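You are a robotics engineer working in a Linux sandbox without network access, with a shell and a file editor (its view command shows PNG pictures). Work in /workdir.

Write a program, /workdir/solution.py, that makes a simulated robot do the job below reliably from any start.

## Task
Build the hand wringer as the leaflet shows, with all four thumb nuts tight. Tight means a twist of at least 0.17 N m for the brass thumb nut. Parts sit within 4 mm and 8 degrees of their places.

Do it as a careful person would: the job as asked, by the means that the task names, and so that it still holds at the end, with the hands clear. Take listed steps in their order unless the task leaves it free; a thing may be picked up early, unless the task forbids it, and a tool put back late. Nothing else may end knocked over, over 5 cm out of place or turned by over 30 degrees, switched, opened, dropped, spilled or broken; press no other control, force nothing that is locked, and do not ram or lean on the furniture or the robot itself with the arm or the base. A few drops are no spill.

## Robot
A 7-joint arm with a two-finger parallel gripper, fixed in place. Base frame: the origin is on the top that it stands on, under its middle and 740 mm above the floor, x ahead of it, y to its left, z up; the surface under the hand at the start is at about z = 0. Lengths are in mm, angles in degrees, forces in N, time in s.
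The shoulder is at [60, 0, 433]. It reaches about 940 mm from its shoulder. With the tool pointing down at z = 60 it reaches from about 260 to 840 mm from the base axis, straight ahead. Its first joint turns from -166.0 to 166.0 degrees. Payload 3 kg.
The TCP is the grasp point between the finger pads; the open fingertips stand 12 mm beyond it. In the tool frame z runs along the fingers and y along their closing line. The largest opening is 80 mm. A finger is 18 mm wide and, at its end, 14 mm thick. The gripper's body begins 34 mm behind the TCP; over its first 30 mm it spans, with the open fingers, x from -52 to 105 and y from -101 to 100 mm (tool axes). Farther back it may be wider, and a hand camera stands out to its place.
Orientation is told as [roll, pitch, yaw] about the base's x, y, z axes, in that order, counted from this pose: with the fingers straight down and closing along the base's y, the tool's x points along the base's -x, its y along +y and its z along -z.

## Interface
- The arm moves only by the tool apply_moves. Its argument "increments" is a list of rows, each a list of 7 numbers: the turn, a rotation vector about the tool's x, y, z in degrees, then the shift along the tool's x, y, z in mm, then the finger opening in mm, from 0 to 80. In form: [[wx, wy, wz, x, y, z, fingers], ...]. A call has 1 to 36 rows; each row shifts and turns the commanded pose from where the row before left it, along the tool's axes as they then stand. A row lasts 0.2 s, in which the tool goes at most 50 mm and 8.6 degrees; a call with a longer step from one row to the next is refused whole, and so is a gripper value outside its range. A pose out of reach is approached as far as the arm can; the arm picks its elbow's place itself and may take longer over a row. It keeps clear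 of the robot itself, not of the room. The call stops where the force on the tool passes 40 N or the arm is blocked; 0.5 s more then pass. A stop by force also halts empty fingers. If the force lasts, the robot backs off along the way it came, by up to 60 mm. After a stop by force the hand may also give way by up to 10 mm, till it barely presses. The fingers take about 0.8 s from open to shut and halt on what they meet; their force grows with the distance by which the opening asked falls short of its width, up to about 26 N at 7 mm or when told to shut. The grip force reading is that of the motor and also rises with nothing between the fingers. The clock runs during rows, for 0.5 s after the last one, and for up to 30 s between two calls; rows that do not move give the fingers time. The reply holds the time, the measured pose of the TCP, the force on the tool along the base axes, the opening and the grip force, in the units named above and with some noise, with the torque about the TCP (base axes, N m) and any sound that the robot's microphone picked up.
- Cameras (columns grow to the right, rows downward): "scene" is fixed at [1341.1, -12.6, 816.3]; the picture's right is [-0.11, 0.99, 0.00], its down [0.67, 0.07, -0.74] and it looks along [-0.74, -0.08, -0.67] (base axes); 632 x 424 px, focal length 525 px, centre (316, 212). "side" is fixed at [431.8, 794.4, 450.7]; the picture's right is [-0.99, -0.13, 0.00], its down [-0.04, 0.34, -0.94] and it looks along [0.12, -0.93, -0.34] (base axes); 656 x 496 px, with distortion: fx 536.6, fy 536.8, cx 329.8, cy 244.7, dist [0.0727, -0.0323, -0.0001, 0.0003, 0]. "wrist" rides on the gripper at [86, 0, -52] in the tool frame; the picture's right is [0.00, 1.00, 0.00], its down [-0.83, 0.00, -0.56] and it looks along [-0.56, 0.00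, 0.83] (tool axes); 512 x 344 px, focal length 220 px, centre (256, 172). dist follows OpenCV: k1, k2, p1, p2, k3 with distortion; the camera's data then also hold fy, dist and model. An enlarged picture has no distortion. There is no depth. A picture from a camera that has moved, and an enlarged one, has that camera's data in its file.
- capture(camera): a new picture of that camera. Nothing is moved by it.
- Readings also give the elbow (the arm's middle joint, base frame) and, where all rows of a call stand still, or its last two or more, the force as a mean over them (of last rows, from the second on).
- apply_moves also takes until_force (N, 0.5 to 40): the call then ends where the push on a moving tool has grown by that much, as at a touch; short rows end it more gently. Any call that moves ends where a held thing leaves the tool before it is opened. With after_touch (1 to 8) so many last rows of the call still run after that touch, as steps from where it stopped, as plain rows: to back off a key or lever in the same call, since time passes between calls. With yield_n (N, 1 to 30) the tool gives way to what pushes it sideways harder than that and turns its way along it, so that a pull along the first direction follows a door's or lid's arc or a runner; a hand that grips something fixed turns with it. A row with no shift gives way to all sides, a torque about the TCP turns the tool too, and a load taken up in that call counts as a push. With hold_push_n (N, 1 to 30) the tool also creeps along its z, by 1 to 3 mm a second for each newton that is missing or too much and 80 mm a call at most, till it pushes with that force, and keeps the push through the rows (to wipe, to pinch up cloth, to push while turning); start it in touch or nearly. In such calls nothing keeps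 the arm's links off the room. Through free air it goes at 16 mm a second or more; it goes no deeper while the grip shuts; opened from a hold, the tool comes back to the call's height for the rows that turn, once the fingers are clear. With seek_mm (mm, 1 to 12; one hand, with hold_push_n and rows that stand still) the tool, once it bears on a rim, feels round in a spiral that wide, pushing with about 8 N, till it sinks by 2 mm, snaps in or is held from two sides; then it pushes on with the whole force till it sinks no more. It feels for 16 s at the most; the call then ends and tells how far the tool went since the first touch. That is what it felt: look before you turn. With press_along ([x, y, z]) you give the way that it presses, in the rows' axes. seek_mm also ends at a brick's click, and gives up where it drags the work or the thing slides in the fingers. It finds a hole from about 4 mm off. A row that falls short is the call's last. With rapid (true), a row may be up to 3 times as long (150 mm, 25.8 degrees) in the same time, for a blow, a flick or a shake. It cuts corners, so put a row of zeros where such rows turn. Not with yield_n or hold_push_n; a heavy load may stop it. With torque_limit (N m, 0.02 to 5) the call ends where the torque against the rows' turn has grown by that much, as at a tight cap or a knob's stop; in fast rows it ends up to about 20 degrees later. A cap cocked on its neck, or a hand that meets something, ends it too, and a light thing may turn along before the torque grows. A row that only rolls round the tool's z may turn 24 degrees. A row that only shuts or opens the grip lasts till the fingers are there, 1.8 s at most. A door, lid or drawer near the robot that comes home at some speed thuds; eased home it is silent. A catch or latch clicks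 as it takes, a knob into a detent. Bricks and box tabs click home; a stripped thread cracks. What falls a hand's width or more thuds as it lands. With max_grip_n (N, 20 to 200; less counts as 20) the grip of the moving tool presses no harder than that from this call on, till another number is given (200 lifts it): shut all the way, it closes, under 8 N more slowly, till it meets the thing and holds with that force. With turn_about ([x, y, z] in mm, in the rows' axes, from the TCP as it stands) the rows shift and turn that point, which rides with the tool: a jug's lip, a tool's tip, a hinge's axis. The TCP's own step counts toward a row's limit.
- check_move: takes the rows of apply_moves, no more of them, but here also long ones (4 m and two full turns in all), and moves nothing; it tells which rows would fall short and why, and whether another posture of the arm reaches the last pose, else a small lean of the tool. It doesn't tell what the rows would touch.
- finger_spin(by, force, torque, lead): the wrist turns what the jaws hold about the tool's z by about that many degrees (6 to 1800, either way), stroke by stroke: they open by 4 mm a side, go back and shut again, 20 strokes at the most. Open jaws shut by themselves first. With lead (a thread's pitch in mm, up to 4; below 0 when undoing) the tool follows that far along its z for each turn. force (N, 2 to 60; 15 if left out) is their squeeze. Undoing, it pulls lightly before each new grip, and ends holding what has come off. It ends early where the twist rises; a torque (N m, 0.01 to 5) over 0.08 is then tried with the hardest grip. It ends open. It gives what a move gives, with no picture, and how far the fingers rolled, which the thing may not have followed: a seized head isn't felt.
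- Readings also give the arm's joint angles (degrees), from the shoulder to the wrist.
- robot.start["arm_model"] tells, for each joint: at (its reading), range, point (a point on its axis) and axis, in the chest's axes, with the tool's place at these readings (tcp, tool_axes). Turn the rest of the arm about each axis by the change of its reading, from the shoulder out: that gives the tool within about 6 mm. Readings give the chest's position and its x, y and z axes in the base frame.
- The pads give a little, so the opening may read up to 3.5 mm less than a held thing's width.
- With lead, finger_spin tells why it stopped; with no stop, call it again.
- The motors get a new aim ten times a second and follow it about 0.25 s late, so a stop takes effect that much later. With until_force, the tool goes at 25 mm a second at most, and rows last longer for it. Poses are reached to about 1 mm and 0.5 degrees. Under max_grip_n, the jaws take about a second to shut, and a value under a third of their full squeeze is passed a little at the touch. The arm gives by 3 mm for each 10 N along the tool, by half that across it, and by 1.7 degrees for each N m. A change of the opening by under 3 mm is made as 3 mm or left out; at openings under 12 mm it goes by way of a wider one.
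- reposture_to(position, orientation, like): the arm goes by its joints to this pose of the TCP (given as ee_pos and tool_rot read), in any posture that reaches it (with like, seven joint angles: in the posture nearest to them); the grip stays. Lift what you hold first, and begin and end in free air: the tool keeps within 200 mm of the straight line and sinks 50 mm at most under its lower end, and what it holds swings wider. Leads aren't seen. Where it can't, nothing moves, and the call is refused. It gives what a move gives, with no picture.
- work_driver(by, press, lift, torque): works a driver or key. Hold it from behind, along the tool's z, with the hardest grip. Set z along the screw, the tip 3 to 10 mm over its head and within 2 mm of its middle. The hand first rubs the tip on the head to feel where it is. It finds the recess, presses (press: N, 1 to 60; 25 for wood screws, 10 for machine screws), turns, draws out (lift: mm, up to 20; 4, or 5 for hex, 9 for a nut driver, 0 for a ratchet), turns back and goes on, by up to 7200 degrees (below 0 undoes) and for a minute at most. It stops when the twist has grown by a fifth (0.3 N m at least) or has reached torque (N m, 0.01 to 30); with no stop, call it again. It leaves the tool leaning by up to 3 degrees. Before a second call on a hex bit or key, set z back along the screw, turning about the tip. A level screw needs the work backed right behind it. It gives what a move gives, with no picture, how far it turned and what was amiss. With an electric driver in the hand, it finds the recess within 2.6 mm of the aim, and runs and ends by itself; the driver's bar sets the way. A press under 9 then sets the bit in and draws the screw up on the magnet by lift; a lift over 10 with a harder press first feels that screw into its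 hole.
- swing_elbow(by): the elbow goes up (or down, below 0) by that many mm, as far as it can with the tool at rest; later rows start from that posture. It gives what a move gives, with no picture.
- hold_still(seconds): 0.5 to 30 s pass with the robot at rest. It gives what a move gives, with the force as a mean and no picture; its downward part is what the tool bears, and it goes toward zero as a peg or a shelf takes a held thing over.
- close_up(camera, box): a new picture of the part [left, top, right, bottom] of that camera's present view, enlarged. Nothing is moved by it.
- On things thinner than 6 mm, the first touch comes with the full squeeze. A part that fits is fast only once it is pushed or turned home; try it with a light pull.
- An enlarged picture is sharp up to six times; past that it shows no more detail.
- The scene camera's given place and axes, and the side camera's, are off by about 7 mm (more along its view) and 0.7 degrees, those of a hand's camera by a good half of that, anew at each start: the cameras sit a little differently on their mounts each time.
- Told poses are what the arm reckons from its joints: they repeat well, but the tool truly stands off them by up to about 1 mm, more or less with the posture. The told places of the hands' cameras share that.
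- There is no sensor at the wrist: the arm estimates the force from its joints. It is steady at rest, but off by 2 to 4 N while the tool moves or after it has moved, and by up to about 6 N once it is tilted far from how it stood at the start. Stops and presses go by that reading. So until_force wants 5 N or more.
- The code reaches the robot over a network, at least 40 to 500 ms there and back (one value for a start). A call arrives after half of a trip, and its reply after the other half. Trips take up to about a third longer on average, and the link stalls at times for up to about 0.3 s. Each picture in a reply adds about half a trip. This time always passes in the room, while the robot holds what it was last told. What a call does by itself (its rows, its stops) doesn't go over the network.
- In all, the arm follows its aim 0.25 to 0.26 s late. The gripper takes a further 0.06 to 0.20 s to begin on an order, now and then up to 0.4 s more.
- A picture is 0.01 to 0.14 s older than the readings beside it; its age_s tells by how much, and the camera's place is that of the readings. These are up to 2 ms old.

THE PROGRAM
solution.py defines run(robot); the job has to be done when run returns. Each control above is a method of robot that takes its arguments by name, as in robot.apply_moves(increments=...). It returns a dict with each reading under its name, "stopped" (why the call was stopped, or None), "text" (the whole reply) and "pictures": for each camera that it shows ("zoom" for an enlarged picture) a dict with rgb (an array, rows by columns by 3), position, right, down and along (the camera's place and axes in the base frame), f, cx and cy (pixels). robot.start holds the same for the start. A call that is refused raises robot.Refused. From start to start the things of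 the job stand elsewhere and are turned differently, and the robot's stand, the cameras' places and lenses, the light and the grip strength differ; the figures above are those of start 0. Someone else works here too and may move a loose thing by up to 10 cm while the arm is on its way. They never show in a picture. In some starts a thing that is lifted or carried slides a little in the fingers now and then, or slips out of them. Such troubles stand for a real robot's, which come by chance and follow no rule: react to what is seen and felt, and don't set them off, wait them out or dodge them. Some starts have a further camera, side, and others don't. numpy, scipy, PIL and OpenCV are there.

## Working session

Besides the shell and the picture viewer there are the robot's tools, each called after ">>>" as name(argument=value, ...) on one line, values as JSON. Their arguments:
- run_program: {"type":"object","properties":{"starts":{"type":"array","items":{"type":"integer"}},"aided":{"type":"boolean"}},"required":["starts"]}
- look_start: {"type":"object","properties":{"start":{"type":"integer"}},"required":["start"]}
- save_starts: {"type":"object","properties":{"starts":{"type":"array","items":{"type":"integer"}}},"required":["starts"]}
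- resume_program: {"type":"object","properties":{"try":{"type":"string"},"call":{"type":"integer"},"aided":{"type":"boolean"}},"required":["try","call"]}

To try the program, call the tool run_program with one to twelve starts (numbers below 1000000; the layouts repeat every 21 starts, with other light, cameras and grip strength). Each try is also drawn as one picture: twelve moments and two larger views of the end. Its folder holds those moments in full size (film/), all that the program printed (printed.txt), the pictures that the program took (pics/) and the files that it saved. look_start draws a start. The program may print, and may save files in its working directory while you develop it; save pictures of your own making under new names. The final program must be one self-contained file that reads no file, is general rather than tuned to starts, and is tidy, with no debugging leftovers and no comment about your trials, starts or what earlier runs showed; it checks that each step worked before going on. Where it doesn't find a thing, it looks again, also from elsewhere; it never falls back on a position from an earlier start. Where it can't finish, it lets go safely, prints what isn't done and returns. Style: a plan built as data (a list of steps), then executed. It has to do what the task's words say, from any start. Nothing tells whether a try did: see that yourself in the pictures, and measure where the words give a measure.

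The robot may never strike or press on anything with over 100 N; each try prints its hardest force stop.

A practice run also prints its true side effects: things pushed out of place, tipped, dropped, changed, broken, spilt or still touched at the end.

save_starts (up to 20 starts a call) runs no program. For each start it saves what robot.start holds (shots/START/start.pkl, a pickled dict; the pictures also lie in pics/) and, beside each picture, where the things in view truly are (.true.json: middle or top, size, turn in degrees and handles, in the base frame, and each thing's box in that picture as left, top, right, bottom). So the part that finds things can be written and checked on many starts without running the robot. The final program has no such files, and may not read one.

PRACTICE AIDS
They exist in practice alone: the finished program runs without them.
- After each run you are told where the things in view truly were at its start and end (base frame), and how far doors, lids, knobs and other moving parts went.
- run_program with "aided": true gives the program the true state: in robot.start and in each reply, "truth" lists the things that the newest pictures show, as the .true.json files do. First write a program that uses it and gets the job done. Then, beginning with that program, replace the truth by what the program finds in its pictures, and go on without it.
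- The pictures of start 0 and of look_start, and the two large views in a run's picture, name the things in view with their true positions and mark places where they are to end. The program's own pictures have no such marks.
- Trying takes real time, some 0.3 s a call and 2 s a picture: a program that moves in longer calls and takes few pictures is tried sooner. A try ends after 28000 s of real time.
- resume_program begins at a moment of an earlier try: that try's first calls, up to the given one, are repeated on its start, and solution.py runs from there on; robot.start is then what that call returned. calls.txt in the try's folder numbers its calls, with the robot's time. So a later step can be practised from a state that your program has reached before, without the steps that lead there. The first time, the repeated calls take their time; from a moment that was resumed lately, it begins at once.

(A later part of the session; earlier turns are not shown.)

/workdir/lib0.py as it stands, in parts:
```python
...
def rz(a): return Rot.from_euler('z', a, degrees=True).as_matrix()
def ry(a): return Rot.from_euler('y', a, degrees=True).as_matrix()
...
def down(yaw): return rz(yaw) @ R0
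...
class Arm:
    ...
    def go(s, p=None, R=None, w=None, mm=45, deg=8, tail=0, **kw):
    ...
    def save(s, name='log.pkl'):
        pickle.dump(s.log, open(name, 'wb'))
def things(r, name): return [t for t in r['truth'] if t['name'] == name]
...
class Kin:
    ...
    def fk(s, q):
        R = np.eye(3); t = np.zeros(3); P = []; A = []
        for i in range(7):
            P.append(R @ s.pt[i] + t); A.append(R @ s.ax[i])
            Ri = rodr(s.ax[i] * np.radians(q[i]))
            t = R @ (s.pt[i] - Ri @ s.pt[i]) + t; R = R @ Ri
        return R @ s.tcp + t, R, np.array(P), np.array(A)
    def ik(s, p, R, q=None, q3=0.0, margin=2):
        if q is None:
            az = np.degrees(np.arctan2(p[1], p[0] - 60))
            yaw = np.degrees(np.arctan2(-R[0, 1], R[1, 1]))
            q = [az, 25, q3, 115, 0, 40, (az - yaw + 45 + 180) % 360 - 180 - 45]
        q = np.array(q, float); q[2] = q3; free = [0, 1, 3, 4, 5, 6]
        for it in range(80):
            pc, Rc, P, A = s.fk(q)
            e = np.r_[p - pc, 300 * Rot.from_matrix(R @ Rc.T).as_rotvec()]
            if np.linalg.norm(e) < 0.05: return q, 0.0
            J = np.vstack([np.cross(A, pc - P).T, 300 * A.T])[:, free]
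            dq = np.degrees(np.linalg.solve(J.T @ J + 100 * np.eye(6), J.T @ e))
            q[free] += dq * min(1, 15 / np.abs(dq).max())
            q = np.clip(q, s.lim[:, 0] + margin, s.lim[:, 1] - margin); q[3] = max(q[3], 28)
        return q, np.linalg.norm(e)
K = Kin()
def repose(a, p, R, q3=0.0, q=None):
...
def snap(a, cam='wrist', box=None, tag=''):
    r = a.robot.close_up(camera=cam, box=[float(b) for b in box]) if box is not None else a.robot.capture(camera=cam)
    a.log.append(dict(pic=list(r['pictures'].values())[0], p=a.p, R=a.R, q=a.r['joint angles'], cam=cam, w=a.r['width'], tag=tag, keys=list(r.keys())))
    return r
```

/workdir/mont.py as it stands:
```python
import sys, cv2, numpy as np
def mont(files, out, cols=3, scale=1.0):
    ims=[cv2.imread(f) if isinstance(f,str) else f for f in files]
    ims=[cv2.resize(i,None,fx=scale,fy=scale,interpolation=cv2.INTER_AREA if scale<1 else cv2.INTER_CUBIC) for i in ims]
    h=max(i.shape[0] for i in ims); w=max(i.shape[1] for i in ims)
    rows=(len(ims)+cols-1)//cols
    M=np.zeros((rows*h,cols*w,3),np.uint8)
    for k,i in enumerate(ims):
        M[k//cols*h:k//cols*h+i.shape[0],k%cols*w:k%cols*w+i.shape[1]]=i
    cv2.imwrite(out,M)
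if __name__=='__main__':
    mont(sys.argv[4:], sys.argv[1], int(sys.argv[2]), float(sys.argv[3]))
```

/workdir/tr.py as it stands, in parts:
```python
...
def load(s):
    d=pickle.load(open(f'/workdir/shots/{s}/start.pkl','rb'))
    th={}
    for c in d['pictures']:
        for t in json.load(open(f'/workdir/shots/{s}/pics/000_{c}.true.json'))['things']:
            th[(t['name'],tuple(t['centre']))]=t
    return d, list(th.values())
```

>>> run_program(starts=[0], aided=true)

```text
start 0: the program ran to its end; ended at 74 s after 143 calls; force stops 0; side effects: none; picture: runs/005_start0/film.png
truly, at the start (base frame, mm): wringer frame middle [528.0, -207.0, 75.0], turned 136.0 degrees; drip tray middle [248.0, 60.0, 7.0], turned -115.0 degrees; crank roller middle [790.0, -441.0, 40.0], turned -113.0 degrees; top roller middle [735.0, -387.0, 40.0], turned -113.0 degrees; lower block middle [543.0, 64.0, 7.0], turned 124.0 degrees; upper block middle [551.0, -76.0, 11.0], turned 141.0 degrees; rubber buffer middle [460.0, 1.0, 8.0], turned 165.0 degrees; cheek yoke middle [404.0, -39.0, 5.0], turned -140.0 degrees; feed board middle [765.0, -137.0, 5.0], turned 134.0 degrees; lower block middle [498.0, 98.0, 7.0], turned 161.0 degrees; upper block middle [423.0, 21.0, 11.0], turned 136.0 degrees; rubber buffer middle [457.0, 137.0, 8.0], turned 136.0 degrees; cheek yoke middle [362.0, -58.0, 5.0], turned -129.0 degrees; feed board middle [702.0, -166.0, 5.0], turned 137.0 degrees; brass thumb nut middle [345.0, -117.0, 7.0], turned 149.0 degrees; brass thumb nut middle [283.0, -34.0, 7.0], turned 125.0 degrees
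truly, at the end (base frame, mm): wringer frame middle [528.0, -207.0, 75.0], turned 136.0 degrees; drip tray middle [248.0, 60.0, 7.0], turned -115.0 degrees; crank roller middle [790.0, -441.0, 40.0], turned -113.0 degrees; top roller middle [735.0, -387.0, 40.0], turned -113.0 degrees; lower block middle [543.0, 64.0, 7.0], turned 124.0 degrees; upper block middle [551.0, -76.0, 11.0], turned 141.0 degrees; rubber buffer middle [460.0, 1.0, 8.0], turned 165.0 degrees; cheek yoke middle [404.0, -39.0, 5.0], turned -140.0 degrees; feed board middle [765.0, -137.0, 5.0], turned 134.0 degrees; lower block middle [498.0, 98.0, 7.0], turned 161.0 degrees; upper block middle [423.0, 21.0, 11.0], turned 136.0 degrees; rubber buffer middle [457.0, 137.0, 8.0], turned 136.0 degrees; cheek yoke middle [362.0, -58.0, 5.0], turned -129.0 degrees; feed board middle [702.0, -166.0, 5.0], turned 137.0 degrees; brass thumb nut middle [345.0, -117.0, 7.0], turned 149.0 degrees; brass thumb nut middle [283.0, -34.0, 7.0], turned 125.0 degrees
0, 50.9, -57.7] t 37.6 real 1.8 
repose [ 514.3 -193.8  318.8] err [ 0.2  0.3 -0.2] 0.1 ik [ -23.   -3.    0.  143.   -7.   30. -153.] 0.0 q [-22.1, -3.0, -0.5, 143.5, -7.2, 30.2, -152.7] t 42.1 real 1.1 
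repose [ 514.8 -220.7  318.8] err [-0.2  0.4 -0.4] 0.15 ik [-28.   1.   0. 136.  15.  41.  95.] 0.0 q [-24.8, 1.0, -3.1, 136.3, 14.9, 40.9, 94.9] t 50.2 real 2.7 
repose [ 763.3 -398.3  232.4] err [-1.3  0.   1. ] 0.14 ik [-30.  75.   0.  28.   0.  78.  14.] 12.8 q [-29.6, 72.8, 0.2, 30.3, -0.4, 76.8, 14.5] t 55.3 real 1.5 
repose [ 762.7 -400.7  232.4] err [-0.6  1.2  0.2] 0.24 ik [-30.  75.   0.  28.   0.  79. -46.] 20.5 q [-30.3, 74.0, 2.4, 28.4, -2.4, 77.4, -45.2] t 58.8 real 0.9 
repose [ 765.6 -397.7  232.4] err [-1.9  1.3 -0.5] 0.25 ik [-29.  76.   0.  28.  -0.  79.  75.] 31.8 q [-28.5, 73.3, -2.9, 29.7, 2.7, 76.8, 74.0] t 62.9 real 1.4 
0 790 (array([-3.00000000e+01,  9.22591108e+01,  0.00000000e+00,  2.80000000e+01,
       -7.42350551e-15,  6.51959296e+01,  9.00000000e+01]), np.float64(63.50307613548119)) would fall short: row 4 (row 4: the arm is stretched; short by 24.0 mm and 2.0 degrees; no clear posture reaches the last pose from here; it does with the tool turned by [-15.0, -26.0, 0.0] degrees ab
10 820 (array([-3.00000000e+01,  9.39759964e+01,  0.00000000e+00,  2.80000000e+01,
       -4.08769504e-15,  5.38942867e+01,  9.00000000e+01]), np.float64(69.91761400918628)) would fall short: row 4 (row 4: the arm is stretched; short by 24.0 mm and 2.0 degrees; no clear posture reaches the last pose from here)
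20 845 (array([-3.00000000e+01,  9.65289476e+01,  0.00000000e+00,  2.80000000e+01,
        2.22645006e-15,  4.24747617e+01,  9.00000000e+01]), np.float64(84.5750474758824)) would fall short: row 4 (row 4: the arm is stretched; short by 25.0 mm and 3.0 degrees; no clear posture reaches the last pose from here)
30 860 (array([-3.00000000e+01,  9.70000000e+01,  0.00000000e+00,  2.80000000e+01,
       -3.38218242e-13,  3.03555852e+01,  9.00000000e+01]), np.float64(54.01122485518824)) would fall short: row 4 (row 4: the arm is stretched; short by 16.0 mm and 3.0 degrees; no clear posture reaches the last pose from here)
40 865 (array([-3.00000000e+01,  9.70000000e+01,  0.00000000e+00,  2.80000000e+01,
        7.18055227e-13,  1.65192557e+01,  9.00000000e+01]), np.float64(11.186076810751493)) would fall short: row 5 (row 5: joint 2 at its end (1 is at the shoulder); short by 6.0 mm and 1.0 degrees; no clear posture reaches the last pose from here)
```

```bash
cd /workdir; d=$(ls -d runs/* | tail -1); echo $d; head -22 $d/printed.txt | cut -c1-300; cat > showlog.py <<'EOF'
import sys, pickle, cv2, numpy as np
from mont import mont
L=pickle.load(open(sys.argv[1],'rb'))
idx=eval(sys.argv[2]); ims=[]
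for i in idx:
    im=np.ascontiguousarray(L[i]['pic']['rgb'][:,:,::-1]); cv2.putText(im,str(i),(5,20),0,0.7,(255,0,255),2); ims.append(im)
mont(ims,'v/a.png',int(sys.argv[3]),float(sys.argv[4]) if len(sys.argv)>4 else 1)
print(len(L))
EOF
python3 showlog.py $d/log.pkl '[0,2,4,1,3,5]' 3
```

```text
runs/005_start0
(array([ 312.09502617, -303.88480604,  341.33734058]), array([[-9.99988429e-01, -4.71433737e-03, -9.57305463e-04],
       [-4.71357626e-03,  9.99988574e-01, -7.95759946e-04],
       [ 9.61046006e-04, -7.91238406e-04, -9.99999225e-01]])) [ 311.7 -303.8  340.8] [[-9.99992385e-01 -3.49065142e-03 -1.74531773e-03]
 [-3.49064610e-03  9.99993908e-01 -6.09233293e-06]
 [ 1.74532837e-03  0.00000000e+00 -9.99998477e-01]]
go [ 311.7 -303.8  400. ] err [-0.2  0.6  0. ] 0.0 F [1.1, 0.6, -0.7] T [0.23, 0.34, -0.13] w 80.0 0.0 q [-49.8, -24.9, -0.5, 149.0, -0.3, 55.9, -50.3] t 1.0 real 0.4 
repose [480. 200. 330.] err [-0.1  0.  -0.3] 0.3 ik [ 25.  -6.   0. 142.   0.  44.  18.] 0.0 q [22.8, -5.6, 2.7, 141.5, 0.4, 44.2, 18.4] t 4.0 real 1.2 
repose [480. 200. 330.] err [ 0.  -0.5  0. ] 0.2 ik [ 25.  -6.   0. 142.   0.  44. -72.] 0.0 q [26.7, -5.7, -1.3, 141.7, -0.1, 44.0, -71.7] t 7.3 real 1.3 
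repose [480. 200. 330.] err [-0.3 -0.4 -0.4] 0.14 ik [ 25.  -6.   0. 142.   0.  44. 108.] 0.0 q [23.7, -5.7, 1.8, 141.7, 0.1, 44.1, 108.4] t 12.8 real 2.0 
go [479.7 199.6 329.6] err [0.  0.  0.1] 0.1 F [0.6, -0.6, -0.3] T [0.1, 0.31, -0.21] w 80.0 0.0 q [23.7, -5.7, 1.8, 141.7, 0.1, 44.1, 108.4] t 14.9 real 0.6 
go [479.7 199.6 329.7] err [ 0.   0.  -0.1] 0.0 F [0.6, -0.6, -0.3] T [0.1, 0.3, -0.21] w 60.0 0.0 q [23.7, -5.7, 1.8, 141.7, 0.1, 44.1, 108.4] t 17.4 real 0.7 
go [479.7 199.6 329.6] err [0. 0. 0.] 0.0 F [0.6, -0.7, -0.3] T [0.11, 0.3, -0.21] w 40.0 0.2 q [23.7, -5.7, 1.8, 141.7, 0.1, 44.1, 108.4] t 19.7 real 0.6 
go [479.7 199.6 329.6] err [0.8 0.2 0.1] 0.0 F [0.3, -0.8, 0.2] T [0.12, 0.2, -0.21] w 20.0 0.0 q [23.7, -5.6, 1.8, 141.5, 0.1, 44.1, 108.3] t 22.1 real 0.7 
go [480.5 199.8 329.7] err [ 0.   0.  -0.1] 0.0 F [0.3, -0.7, 0.2] T [0.11, 0.2, -0.22] w 0.0 20.7 q [23.7, -5.6, 1.8, 141.5, 0.1, 44.1, 108.4] t 24.4 real 0.6 
dict_keys(['stopped', 'text', 'taken', 'truth', 'pictures']) taken
go [480.5 199.8 329.6] err [-0.1  0.  -0.1] 0.1 F [0.3, -0.7, 0.2] T [0.1, 0.21, -0.22] w 79.8 0.1 q [23.7, -5.6, 1.8, 141.5, 0.1, 44.1, 108.4] t 27.5 real 1.0 
REFUSED [179.  41. 404.] [  19.  -97.    0.  172.    0.  100. -151.] 57.4 it found no way there; nothing moved
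REFUSED [159.   1. 404.] [   0.  -97.    0.  172.   -0.  107. -100.] 43.3 it found no way there; nothing moved
repose [ 438.7 -291.7  499.2] err [ 21.7  30.1 -13.8] 3.24 ik [-38. -14.   0. 124.   0.  70.  92.] 0.0 q [-32.5, -13.8, -0.7, 125.7, 0.2, 68.4, 93.5] t 30.7 real 1.2 the arm was blocked (forearm on something outside); the commanded pose is now the measured one
repose [ 573.8 -251.2  311.6] err [-113.2  -10.   173.8] 84.44 ik [-28.  22.   0. 103.   6.  73.  14.] 0.0 q [-32.5, -13.8, -0.7, 125.7, 0.2, 68.4, 93.3] t 32.0 real 0.5 the arm was blocked (forearm on something outside); the commanded pose is now the measured one
repose [ 541.2 -193.3  318.8] err [-0.1 -0.5 -0. ] 0.29 ik [-20.   6.   0. 129. -12.  51. -58.] 0.0 q [-20.1, 5.8, 0.6, 128.4, -12.0, 50.9, -57.7] t 37.6 real 1.8 
repose [ 514.3 -193.8  318.8] err [ 0.2  0.3 -0.2] 0.1 ik [ -23.   -3.    0.  143.   -7.   30. -153.] 0.0 q [-22.1, -3.0, -0.5, 143.5, -7.2, 30.2, -152.7] t 42.1 real 1.1 
34
```

View /workdir/v/a.png

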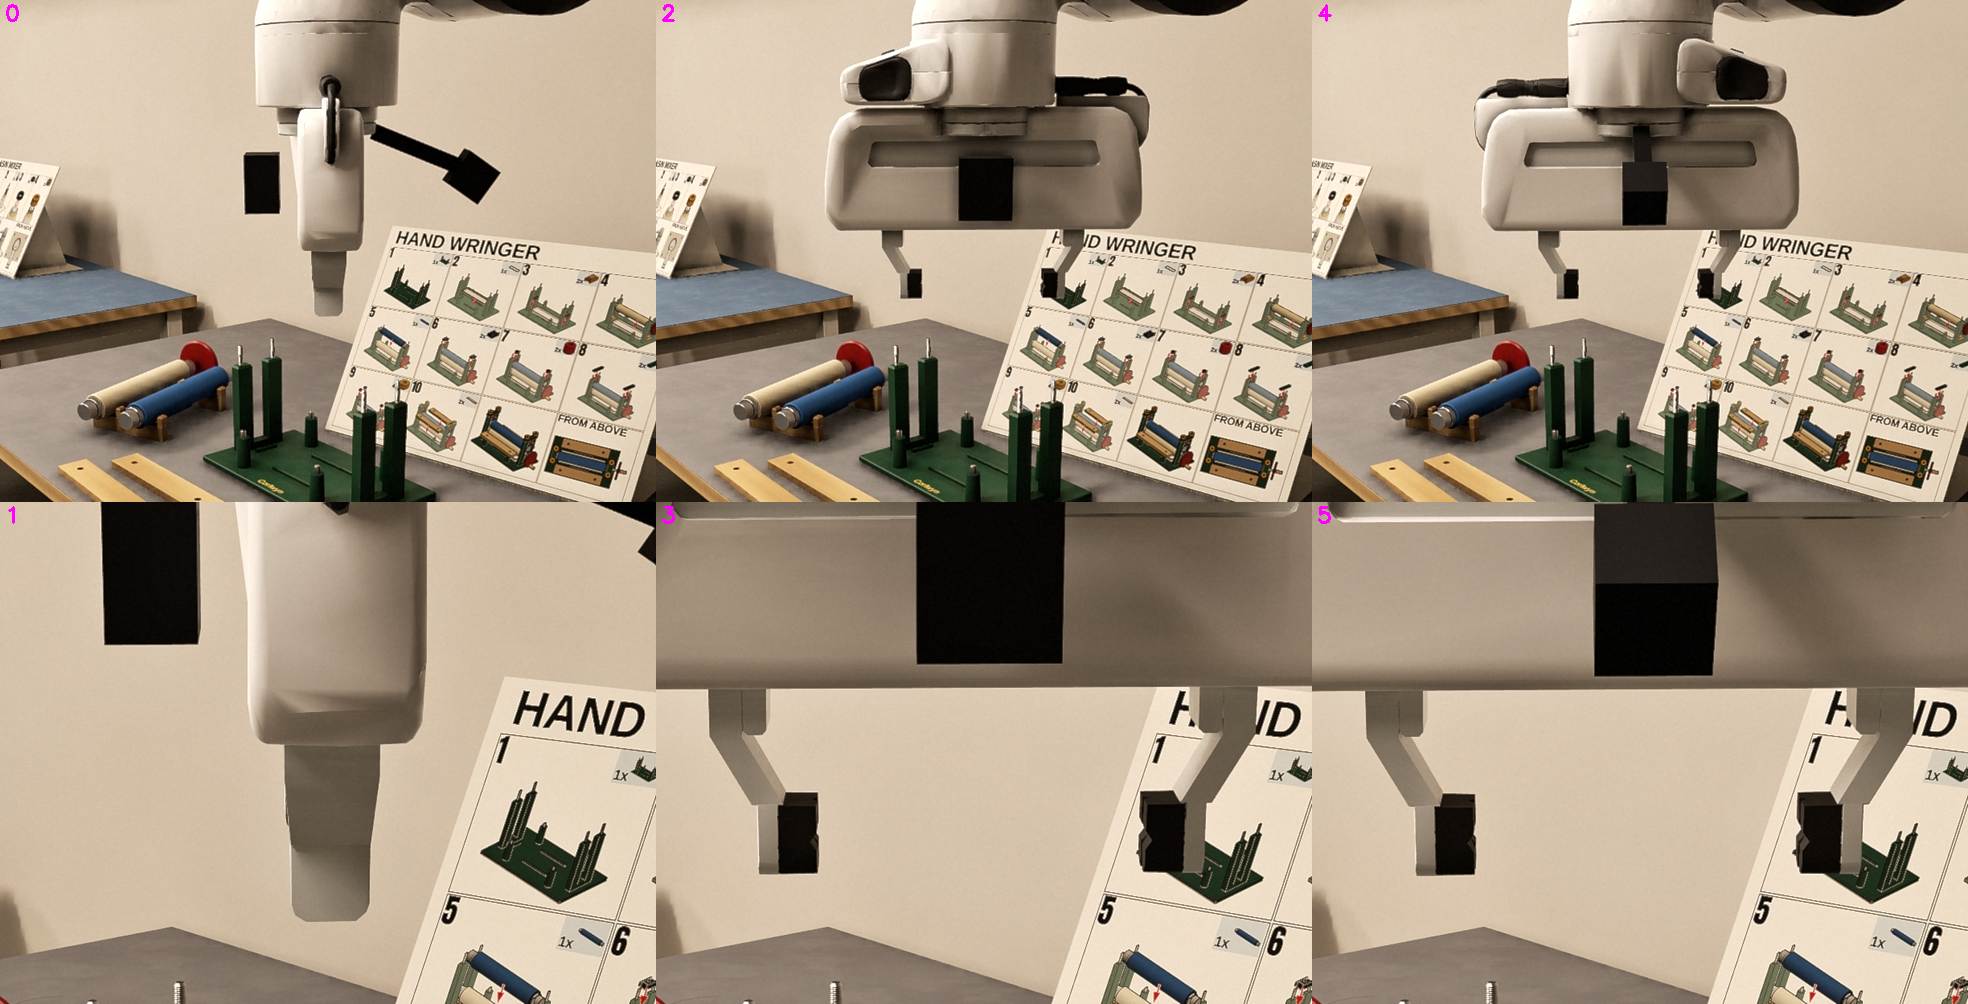

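View /workdir/runs/005_start0/film.png

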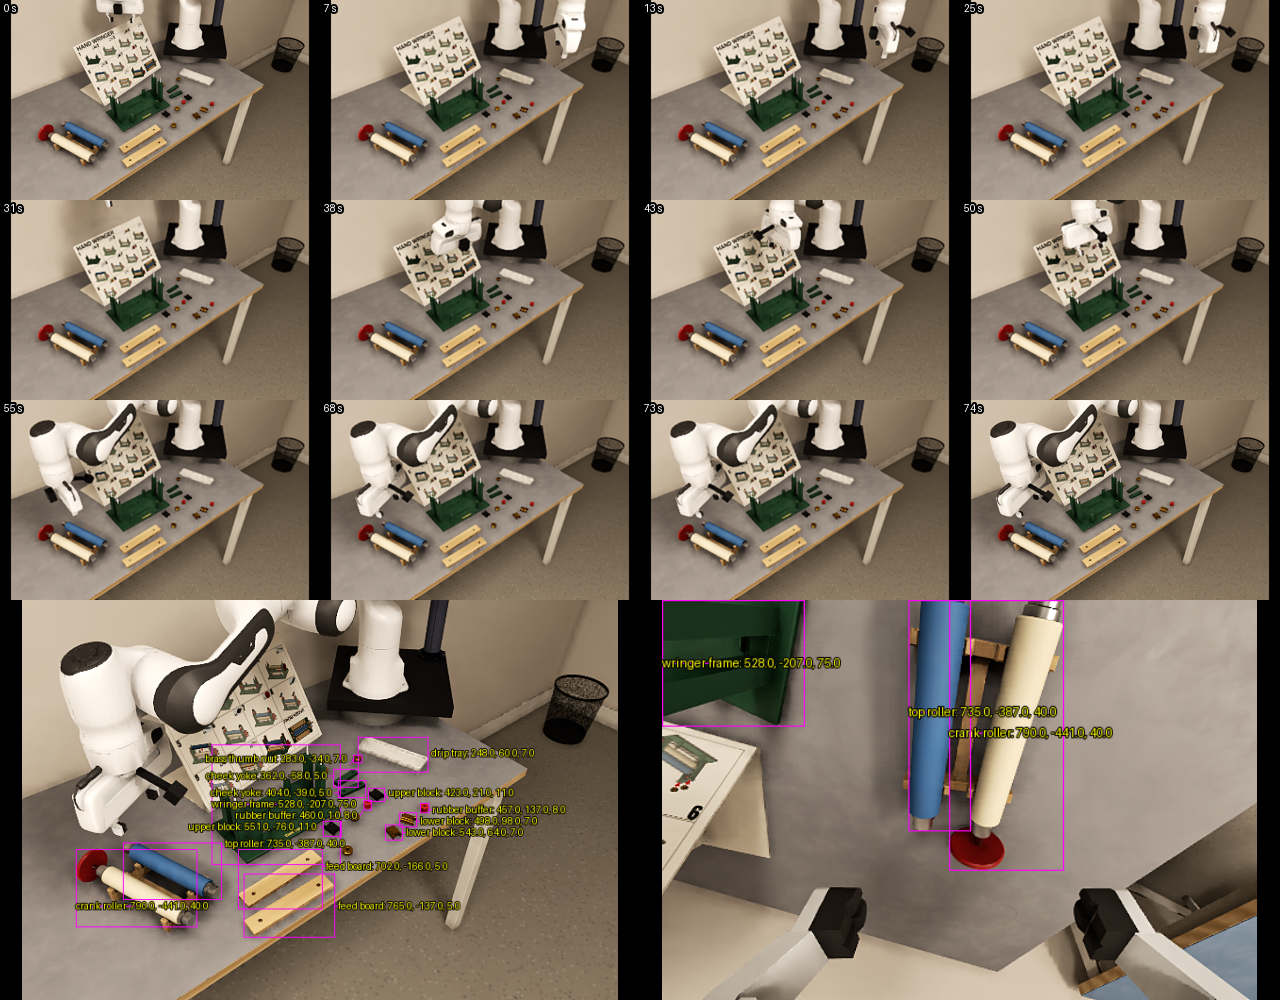

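```bash
cd /workdir; python3 mont.py v/a.png 5 0.6 shots/{0,1,2,3,4,5,6,7,8,9,10,11,12,13,14,15,16,17,18,19}/pics/000_side.png
```

```text
(no output)
```

View /workdir/v/a.png

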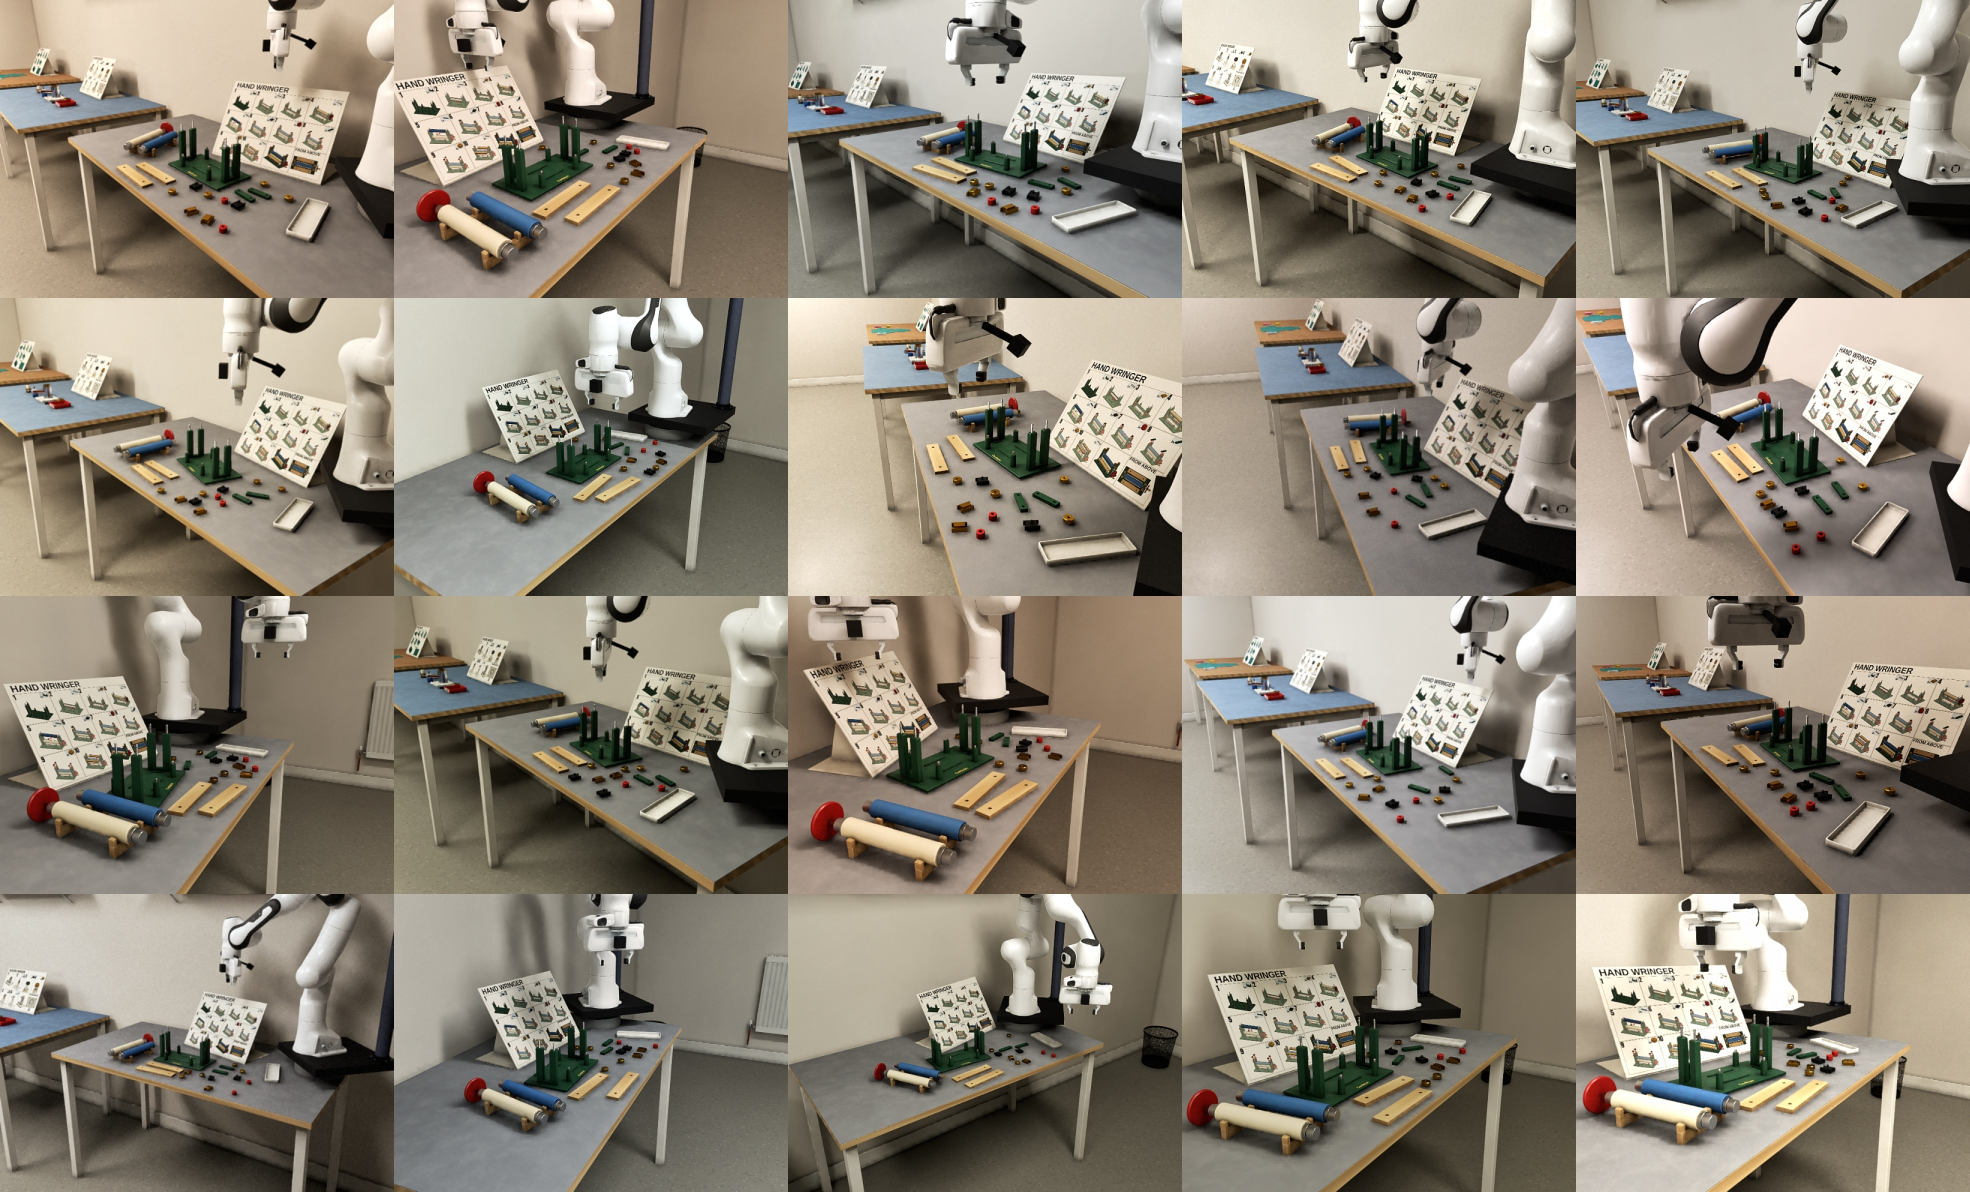

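```bash
cd /workdir; python3 showlog.py runs/005_start0/log.pkl '[6,7,11,15,16,20,23,26,29,30,31,32]' 4
```

```text
34
```

View /workdir/v/a.png

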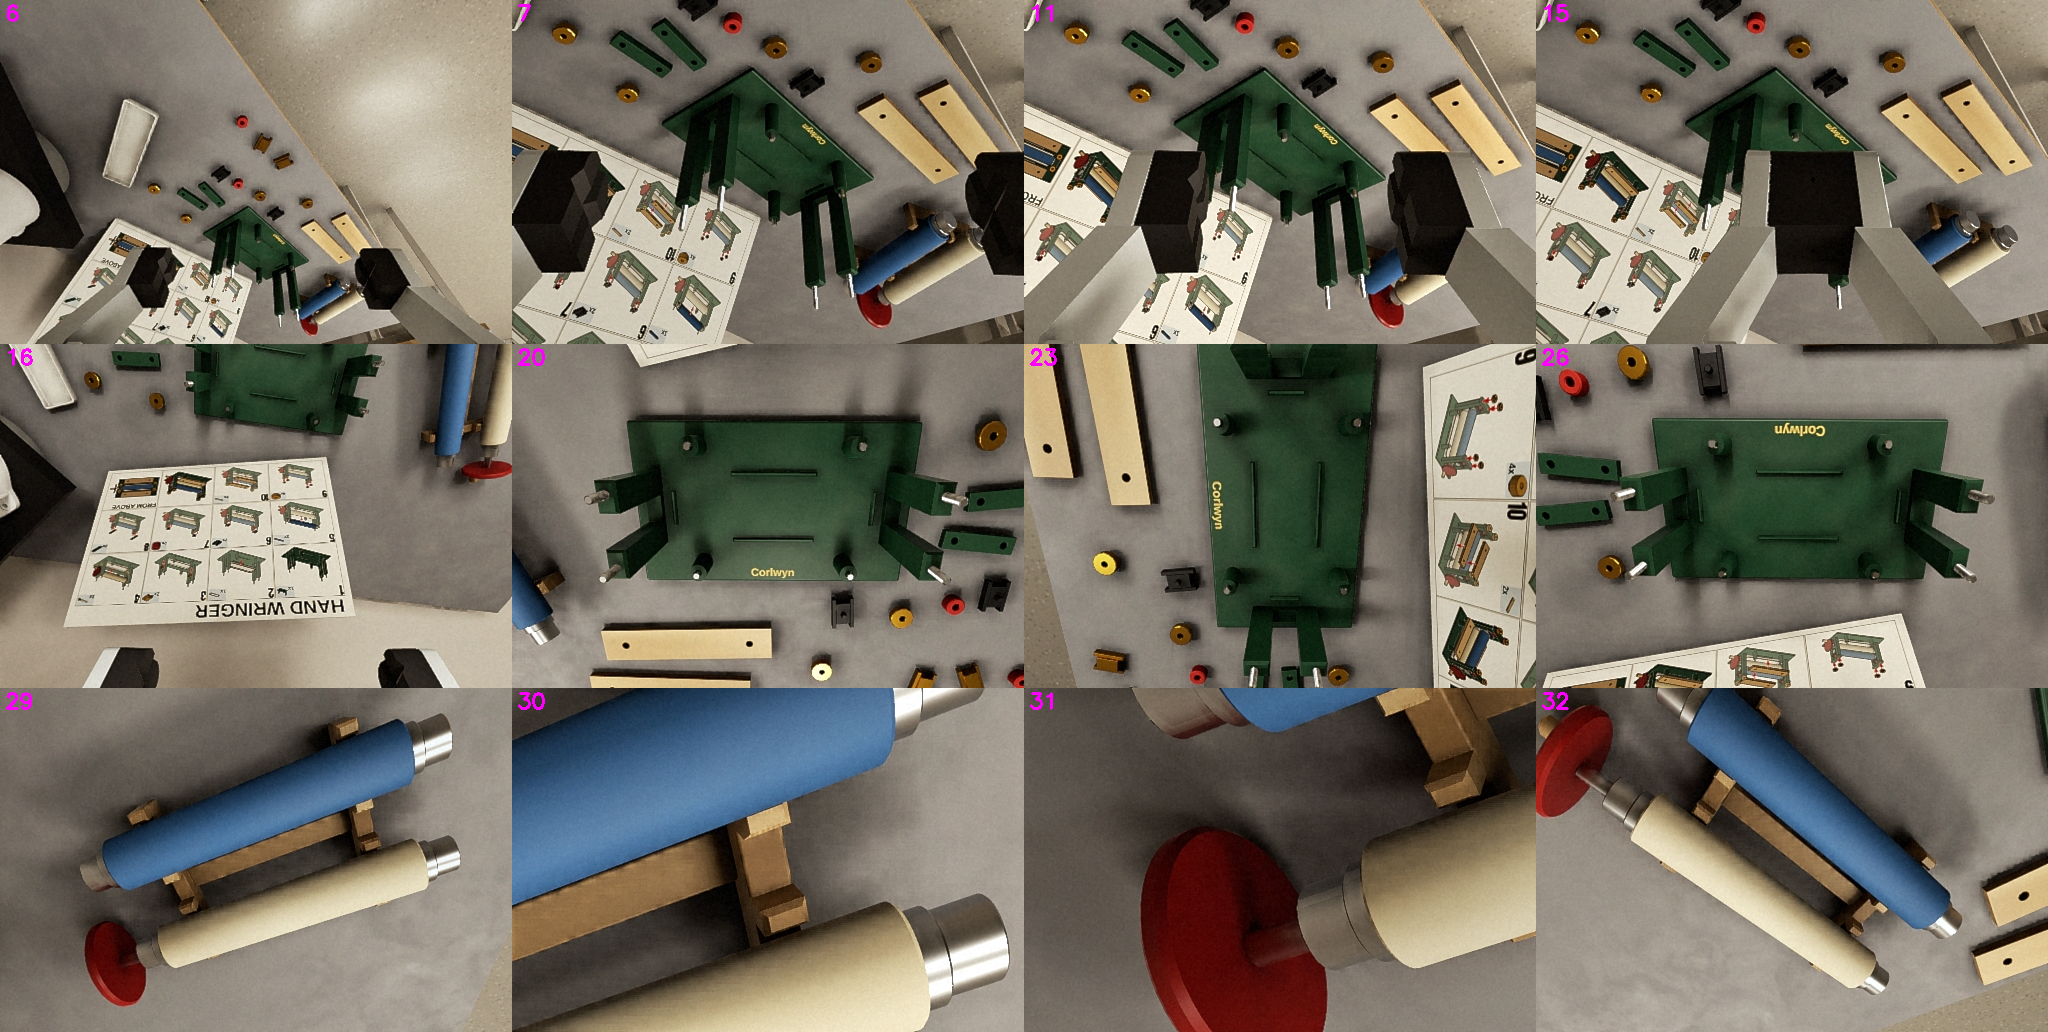

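```bash
cd /workdir; python3 - <<'EOF'
s=open('lib0.py').read()
i=s.index("        q = np.array(q, float); q[2] = q3; free"); j=s.index("K = Kin()")
s=s[:i]+'''        q = np.array(q, float); q[2] = q3; lo, hi = s.lim[:, 0] + margin, s.lim[:, 1] - margin; lo[3] = 27
        def err(q):
            pc, Rc, P, A = s.fk(q)
            return np.r_[p - pc, 300 * Rot.from_matrix(R @ Rc.T).as_rotvec()], np.vstack([np.cross(A, pc - P).T, 300 * A.T])
        e, J = err(q); lam = 1000.0
        for it in range(80):
            if np.linalg.norm(e) < 0.05 or lam > 1e7: break
            free = np.ones(7, bool); free[2] = False
            for _ in range(3):
                dq = np.zeros(7); Jf = J[:, free]
                dq[free] = np.degrees(np.linalg.solve(Jf.T @ Jf + lam * np.eye(free.sum()), Jf.T @ e))
                stuck = ((q <= lo) & (dq < 0)) | ((q >= hi) & (dq > 0))
                if not stuck.any(): break
                free &= ~stuck
            qn = np.clip(q + dq * min(1, 25 / (np.abs(dq).max() + 1e-9)), lo, hi); en, Jn = err(qn)
            if en @ en < e @ e: q, e, J, lam = qn, en, Jn, lam / 5
            else: lam = lam * 8 + 1
        return q, np.linalg.norm(e)
'''+s[j:]
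open('lib0.py','w').write(s)
EOF
cat > e3.py <<'EOF'
def run(robot):
    a = Arm(robot); S = robot.start
    f = things(S, 'wringer frame')[0]; F = rz(f['yaw']); c = np.array([*f['centre'][:2], 0])
    W = lambda *p: c + F @ np.array(p, float)
    a.go([a.p[0], a.p[1], 380])
    repose(a, [500, 0, 350], down(0))
    repose(a, [620, 0, 520], rz(-60) @ ry(-75) @ down(0)); snap(a)
    repose(a, [520, 200, 520], rz(-100) @ ry(-75) @ down(0)); snap(a)
    repose(a, [500, 0, 350], down(0))
    repose(a, [400, 0, 300], down(180)); snap(a)
    repose(a, [400, 150, 250], down(200)); snap(a)
    t = things(S, 'top roller')[0]; P = np.array(t['centre']); R = down(t['yaw'])
    az = np.degrees(np.arctan2(P[1], P[0] - 60)); u = rz(az) @ [1, 0, 0]
    repose(a, [550, -100, 300], R)
    repose(a, P + [0, 0, 120] - 30 * u, R)
    a.go(P + [0, 0, 60], R, 52); r = a.go(P + [0, 0, 3], R, mm=15, tail=2)
    print(robot.hold_still(seconds=1)['wrist_force'])
    a.go(w=0, tail=5); snap(a)
    a.go(P + [0, 0, 50], R, mm=15, tail=2); snap(a)
    print(robot.hold_still(seconds=1)['text'])
    a.go(P + [0, 0, 3], R, mm=15, tail=2)
    for k in range(1, 7):
        r = a.go(P + [0, 0, 3] - 5 * k * u, R, mm=3, tail=3)
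        print([(t['name'], t['centre'], t['yaw']) for t in r['truth'] if 'roller' in t['name']])
        if r['stopped']: break
    r = snap(a); print([(t['name'], t['centre'], t['yaw']) for t in r['truth'] if 'roller' in t['name']])
    a.go(w=52, tail=5); a.go(a.p + [0, 0, 100], R)
    snap(a, 'scene', [45, 245, 220, 360])
    a.save()
EOF
cat lib0.py e3.py > solution.py
```

```text
(no output)
```

>>> run_program(starts=[0], aided=true)

```text
start 0: the program ran to its end; ended at 59 s after 32 calls; force stops 0; side effects: none; picture: runs/006_start0/film.png
truly, at the start (base frame, mm): wringer frame middle [528.0, -207.0, 75.0], turned 136.0 degrees; drip tray middle [248.0, 60.0, 7.0], turned -115.0 degrees; crank roller middle [790.0, -441.0, 40.0], turned -113.0 degrees; top roller middle [735.0, -387.0, 40.0], turned -113.0 degrees; lower block middle [543.0, 64.0, 7.0], turned 124.0 degrees; upper block middle [551.0, -76.0, 11.0], turned 141.0 degrees; rubber buffer middle [460.0, 1.0, 8.0], turned 165.0 degrees; cheek yoke middle [404.0, -39.0, 5.0], turned -140.0 degrees; feed board middle [765.0, -137.0, 5.0], turned 134.0 degrees; lower block middle [498.0, 98.0, 7.0], turned 161.0 degrees; upper block middle [423.0, 21.0, 11.0], turned 136.0 degrees; rubber buffer middle [457.0, 137.0, 8.0], turned 136.0 degrees; cheek yoke middle [362.0, -58.0, 5.0], turned -129.0 degrees; feed board middle [702.0, -166.0, 5.0], turned 137.0 degrees; brass thumb nut middle [345.0, -117.0, 7.0], turned 149.0 degrees; brass thumb nut middle [283.0, -34.0, 7.0], turned 125.0 degrees
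truly, at the end (base frame, mm): wringer frame middle [528.0, -207.0, 75.0], turned 136.0 degrees; drip tray middle [248.0, 60.0, 7.0], turned -115.0 degrees; crank roller middle [766.0, -429.0, 40.0], turned -114.0 degrees; top roller middle [710.0, -372.0, 40.0], turned -114.0 degrees; lower block middle [543.0, 64.0, 7.0], turned 124.0 degrees; upper block middle [551.0, -76.0, 11.0], turned 141.0 degrees; rubber buffer middle [460.0, 1.0, 8.0], turned 165.0 degrees; cheek yoke middle [404.0, -39.0, 5.0], turned -140.0 degrees; feed board middle [765.0, -137.0, 5.0], turned 134.0 degrees; lower block middle [498.0, 98.0, 7.0], turned 161.0 degrees; upper block middle [423.0, 21.0, 11.0], turned 136.0 degrees; rubber buffer middle [457.0, 137.0, 8.0], turned 136.0 degrees; cheek yoke middle [362.0, -58.0, 5.0], turned -129.0 degrees; feed board middle [702.0, -166.0, 5.0], turned 137.0 degrees; brass thumb nut middle [345.0, -117.0, 7.0], turned 149.0 degrees; brass thumb nut middle [283.0, -34.0, 7.0], turned 125.0 degrees
.1, -113.0]
wrist_force: [1.4, -0.1, -3.6]
mean force: [1.46, -0.17, -3.6]
wrist_torque: [0.08, 0.22, -0.09]
width: 35.6
gripper_force: 25.8
joint angles: [-29.0, 72.9, -1.5, 51.8, 1.6, 55.3, 82.7]
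elbow: [343.9, -159.9, 446.8]
chest position: [0.1, 0.0, 433.1]
chest axes: [[1.0, 0.0, -0.0001], [0.0, 1.0, 0.0], [0.0001, 0.0, 1.0]]
go [ 735. -387.   43.] err [-0.3 -0.1 -0.2] 0.14 F [0.9, -0.8, -3.3] T [0.22, 0.19, -0.04] w 35.6 26.0 q [-29.1, 82.3, -1.6, 41.4, 1.8, 56.3, 82.7] t 45.0 real 1.7 
go [ 730.7 -384.5   43. ] err [ 0.5 -0.5  0.6] 0.14 F [3.4, -0.1, -2.0] T [0.12, 0.27, -0.06] w 35.6 26.3 q [-29.0, 79.8, -1.6, 45.9, 1.9, 54.2, 82.6] t 46.6 real 1.7 
[('crank roller', [788.0, -440.0, 40.0], -113.0), ('top roller', [731.0, -384.0, 41.0], -113.0)]
go [ 726.3 -382.    43. ] err [-0.3 -0.5 -0.1] 0.3 F [2.1, -1.7, -1.9] T [0.1, 0.4, -0.12] w 35.6 26.1 q [-29.1, 77.8, -1.5, 49.7, 2.1, 52.7, 82.2] t 48.3 real 2.0 
[('crank roller', [783.0, -438.0, 40.0], -113.0), ('top roller', [726.0, -382.0, 40.0], -113.0)]
go [ 722.  -379.5   43. ] err [ 0.   0.7 -0.3] 0.1 F [2.4, -1.6, -3.3] T [0.26, 0.26, -0.18] w 35.6 26.2 q [-28.8, 75.6, -1.6, 54.2, 2.0, 50.3, 82.3] t 49.9 real 1.8 
[('crank roller', [778.0, -434.0, 40.0], -113.0), ('top roller', [722.0, -378.0, 40.0], -113.0)]
go [ 717.6 -377.1   43. ] err [ 0.8 -0.1  0.3] 0.1 F [2.7, -1.4, -2.6] T [0.21, 0.34, -0.13] w 35.6 26.1 q [-28.8, 74.3, -1.6, 56.6, 2.1, 49.2, 82.3] t 51.6 real 1.5 
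[('crank roller', [775.0, -433.0, 40.0], -113.0), ('top roller', [718.0, -377.0, 41.0], -113.0)]
go [ 713.3 -374.6   43. ] err [-1.2  0.2 -0.2] 0.14 F [2.0, -2.1, -2.8] T [0.26, 0.27, 0.04] w 35.6 25.7 q [-28.8, 72.4, -1.6, 60.3, 2.2, 47.3, 82.1] t 53.2 real 1.7 
[('crank roller', [769.0, -430.0, 40.0], -113.0), ('top roller', [712.0, -374.0, 40.0], -113.0)]
go [ 709.  -372.1   43. ] err [0.9 0.2 0. ] 0.4 F [2.4, -2.4, -2.2] T [0.29, 0.38, 0.06] w 35.6 26.3 q [-28.6, 71.5, -1.7, 62.0, 2.3, 46.5, 82.6] t 54.9 real 1.9 
[('crank roller', [766.0, -429.0, 40.0], -114.0), ('top roller', [710.0, -372.0, 41.0], -114.0)]
[('crank roller', [766.0, -429.0, 40.0], -114.0), ('top roller', [710.0, -372.0, 41.0], -114.0)]
go [ 709.9 -371.9   43. ] err [-0.5 -0.2 -0.5] 0.1 F [1.1, -0.2, 0.2] T [0.18, 0.31, 0.04] w 51.6 0.0 q [-28.7, 71.5, -1.7, 62.2, 2.4, 46.4, 82.6] t 57.1 real 1.1 
go [ 709.4 -372.1  142.5] err [0.4 0.4 0.1] 0.2 F [1.6, -0.5, -0.6] T [0.17, 0.3, -0.11] w 51.6 0.1 q [-29.5, 57.9, -0.4, 71.7, 0.5, 50.1, 83.0] t 58.5 real 0.6
```

```bash
cd /workdir; d=$(ls -d runs/* | tail -1); echo $d; head -30 $d/printed.txt | cut -c1-250; python3 showlog.py $d/log.pkl 'range(8)' 4
```

```text
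runs/006_start0
go [ 311.7 -303.8  380. ] err [ 0.1  0.5 -0.2] 0.0 F [0.5, -0.5, -0.9] T [0.39, 0.24, -0.22] w 80.0 0.0 q [-50.0, -23.1, -0.3, 150.7, -0.3, 52.4, -50.3] t 0.8 real 0.3 
repose [500.   0. 350.] err [ 0.4 -0.2 -0.3] 0.14 ik [  0. -12.   0. 145.   0.  47.   0.] 0.0 q [-0.7, -11.9, 0.7, 145.1, 0.1, 46.8, 0.0] t 3.1 real 0.9 
repose [620.   0. 520.] err [-0.2  0.   0. ] 0.26 ik [ 17.  -6.   0. 128. -82.  71. 117.] 11.9 q [-47.5, -12.2, 60.8, 128.7, -76.5, 62.0, 118.7] t 6.7 real 1.4 
repose [520. 200. 520.] err [-0.4  0.6  0.3] 0.2 ik [ 42.  28.   0.  78. -55. 133. 117.] 67.7 q [89.8, 35.8, -61.9, 92.6, -31.1, 113.8, 117.9] t 11.7 real 1.7 
repose [500.   0. 350.] err [-0.4  0.2  0.2] 0.1 ik [  0. -12.   0. 145.   0.  47.   0.] 0.0 q [-0.1, -12.0, 0.1, 145.0, 0.1, 47.0, 0.0] t 15.5 real 1.7 
repose [400.   0. 300.] err [ 0.  -0.3  0.5] 0.22 ik [   0.  -24.    0.  165.    0.   39. -180.] 0.0 q [2.7, -24.0, -3.2, 165.3, -1.7, 38.6, -179.0] t 20.5 real 2.4 
repose [400. 150. 250.] err [-0.1  0.5  0. ] 0.32 ik [  24.   -9.    0.  161.    0.   28. -176.] 0.0 q [23.7, -9.0, 0.1, 161.1, -0.2, 28.2, -176.0] t 22.2 real 0.7 
repose [ 550. -100.  300.] err [-0.4  0.4 -0.1] 0.0 ik [-12.   3.   0. 136.   0.  41. 101.] 0.0 q [-4.6, 3.0, -6.9, 136.3, 0.5, 40.7, 101.2] t 29.8 real 3.1 
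repose [ 709.  -372.1  160. ] err [-0.3 -0.  -0.3] 0.14 ik [-30.  56.   0.  72.  -0.  52.  83.] 0.0 q [-29.4, 56.0, -0.6, 72.5, 0.7, 51.6, 82.8] t 32.5 real 1.3 
go [ 735. -387.  100.] err [ 0.1 -0.5  0.8] 0.14 F [-0.1, -0.9, 1.1] T [0.13, 0.1, -0.03] w 52.0 0.1 q [-29.3, 71.8, -1.0, 52.1, 1.1, 56.2, 82.8] t 33.5 real 0.4 
go [ 735. -387.   43.] err [ 0.3 -0.2 -0.4] 0.14 F [0.8, -0.3, -0.1] T [0.07, 0.08, -0.03] w 52.0 0.0 q [-29.3, 82.7, -1.2, 40.7, 1.3, 56.6, 82.9] t 35.3 real 0.7 
[0.9, -0.2, -0.1]
go [ 735.3 -387.2   42.6] err [0. 0. 0.] 0.0 F [0.8, -0.3, 0.0] T [0.16, 0.07, -0.07] w 35.6 25.9 q [-29.3, 82.6, -1.2, 40.7, 1.3, 56.6, 82.9] t 39.1 real 1.4 
go [ 735. -387.   90.] err [-0.3  0.9  0. ] 0.14 F [1.5, -0.2, -3.7] T [0.09, 0.23, -0.09] w 35.6 26.0 q [-29.0, 72.9, -1.5, 51.8, 1.6, 55.3, 82.7] t 41.2 real 1.8 
t: 43.0
ee_pos: [734.7, -386.2, 90.0]
tool_rot: [0.1, -0.1, -113.0]
wrist_force: [1.4, -0.1, -3.6]
mean force: [1.46, -0.17, -3.6]
wrist_torque: [0.08, 0.22, -0.09]
width: 35.6
gripper_force: 25.8
joint angles: [-29.0, 72.9, -1.5, 51.8, 1.6, 55.3, 82.7]
elbow: [343.9, -159.9, 446.8]
chest position: [0.1, 0.0, 433.1]
chest axes: [[1.0, 0.0, -0.0001], [0.0, 1.0, 0.0], [0.0001, 0.0, 1.0]]
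go [ 735. -387.   43.] err [-0.3 -0.1 -0.2] 0.14 F [0.9, -0.8, -3.3] T [0.22, 0.19, -0.04] w 35.6 26.0 q [-29.1, 82.3, -1.6, 41.4, 1.8, 56.3, 82.7] t 45.0 real 1.7 
go [ 730.7 -384.5   43. ] err [ 0.5 -0.5  0.6] 0.14 F [3.4, -0.1, -2.0] T [0.12, 0.27, -0.06] w 35.6 26.3 q [-29.0, 79.8, -1.6, 45.9, 1.9, 54.2, 82.6] t 46.6 real 1.7 
[('crank roller', [788.0, -440.0, 40.0], -113.0), ('top roller', [731.0, -384.0, 41.0], -113.0)]
go [ 726.3 -382.    43. ] err [-0.3 -0.5 -0.1] 0.3 F [2.1, -1.7, -1.9] T [0.1, 0.4, -0.12] w 35.6 26.1 q [-29.1, 77.8, -1.5, 49.7, 2.1, 52.7, 82.2] t 48.3 real 2.0 
8
```

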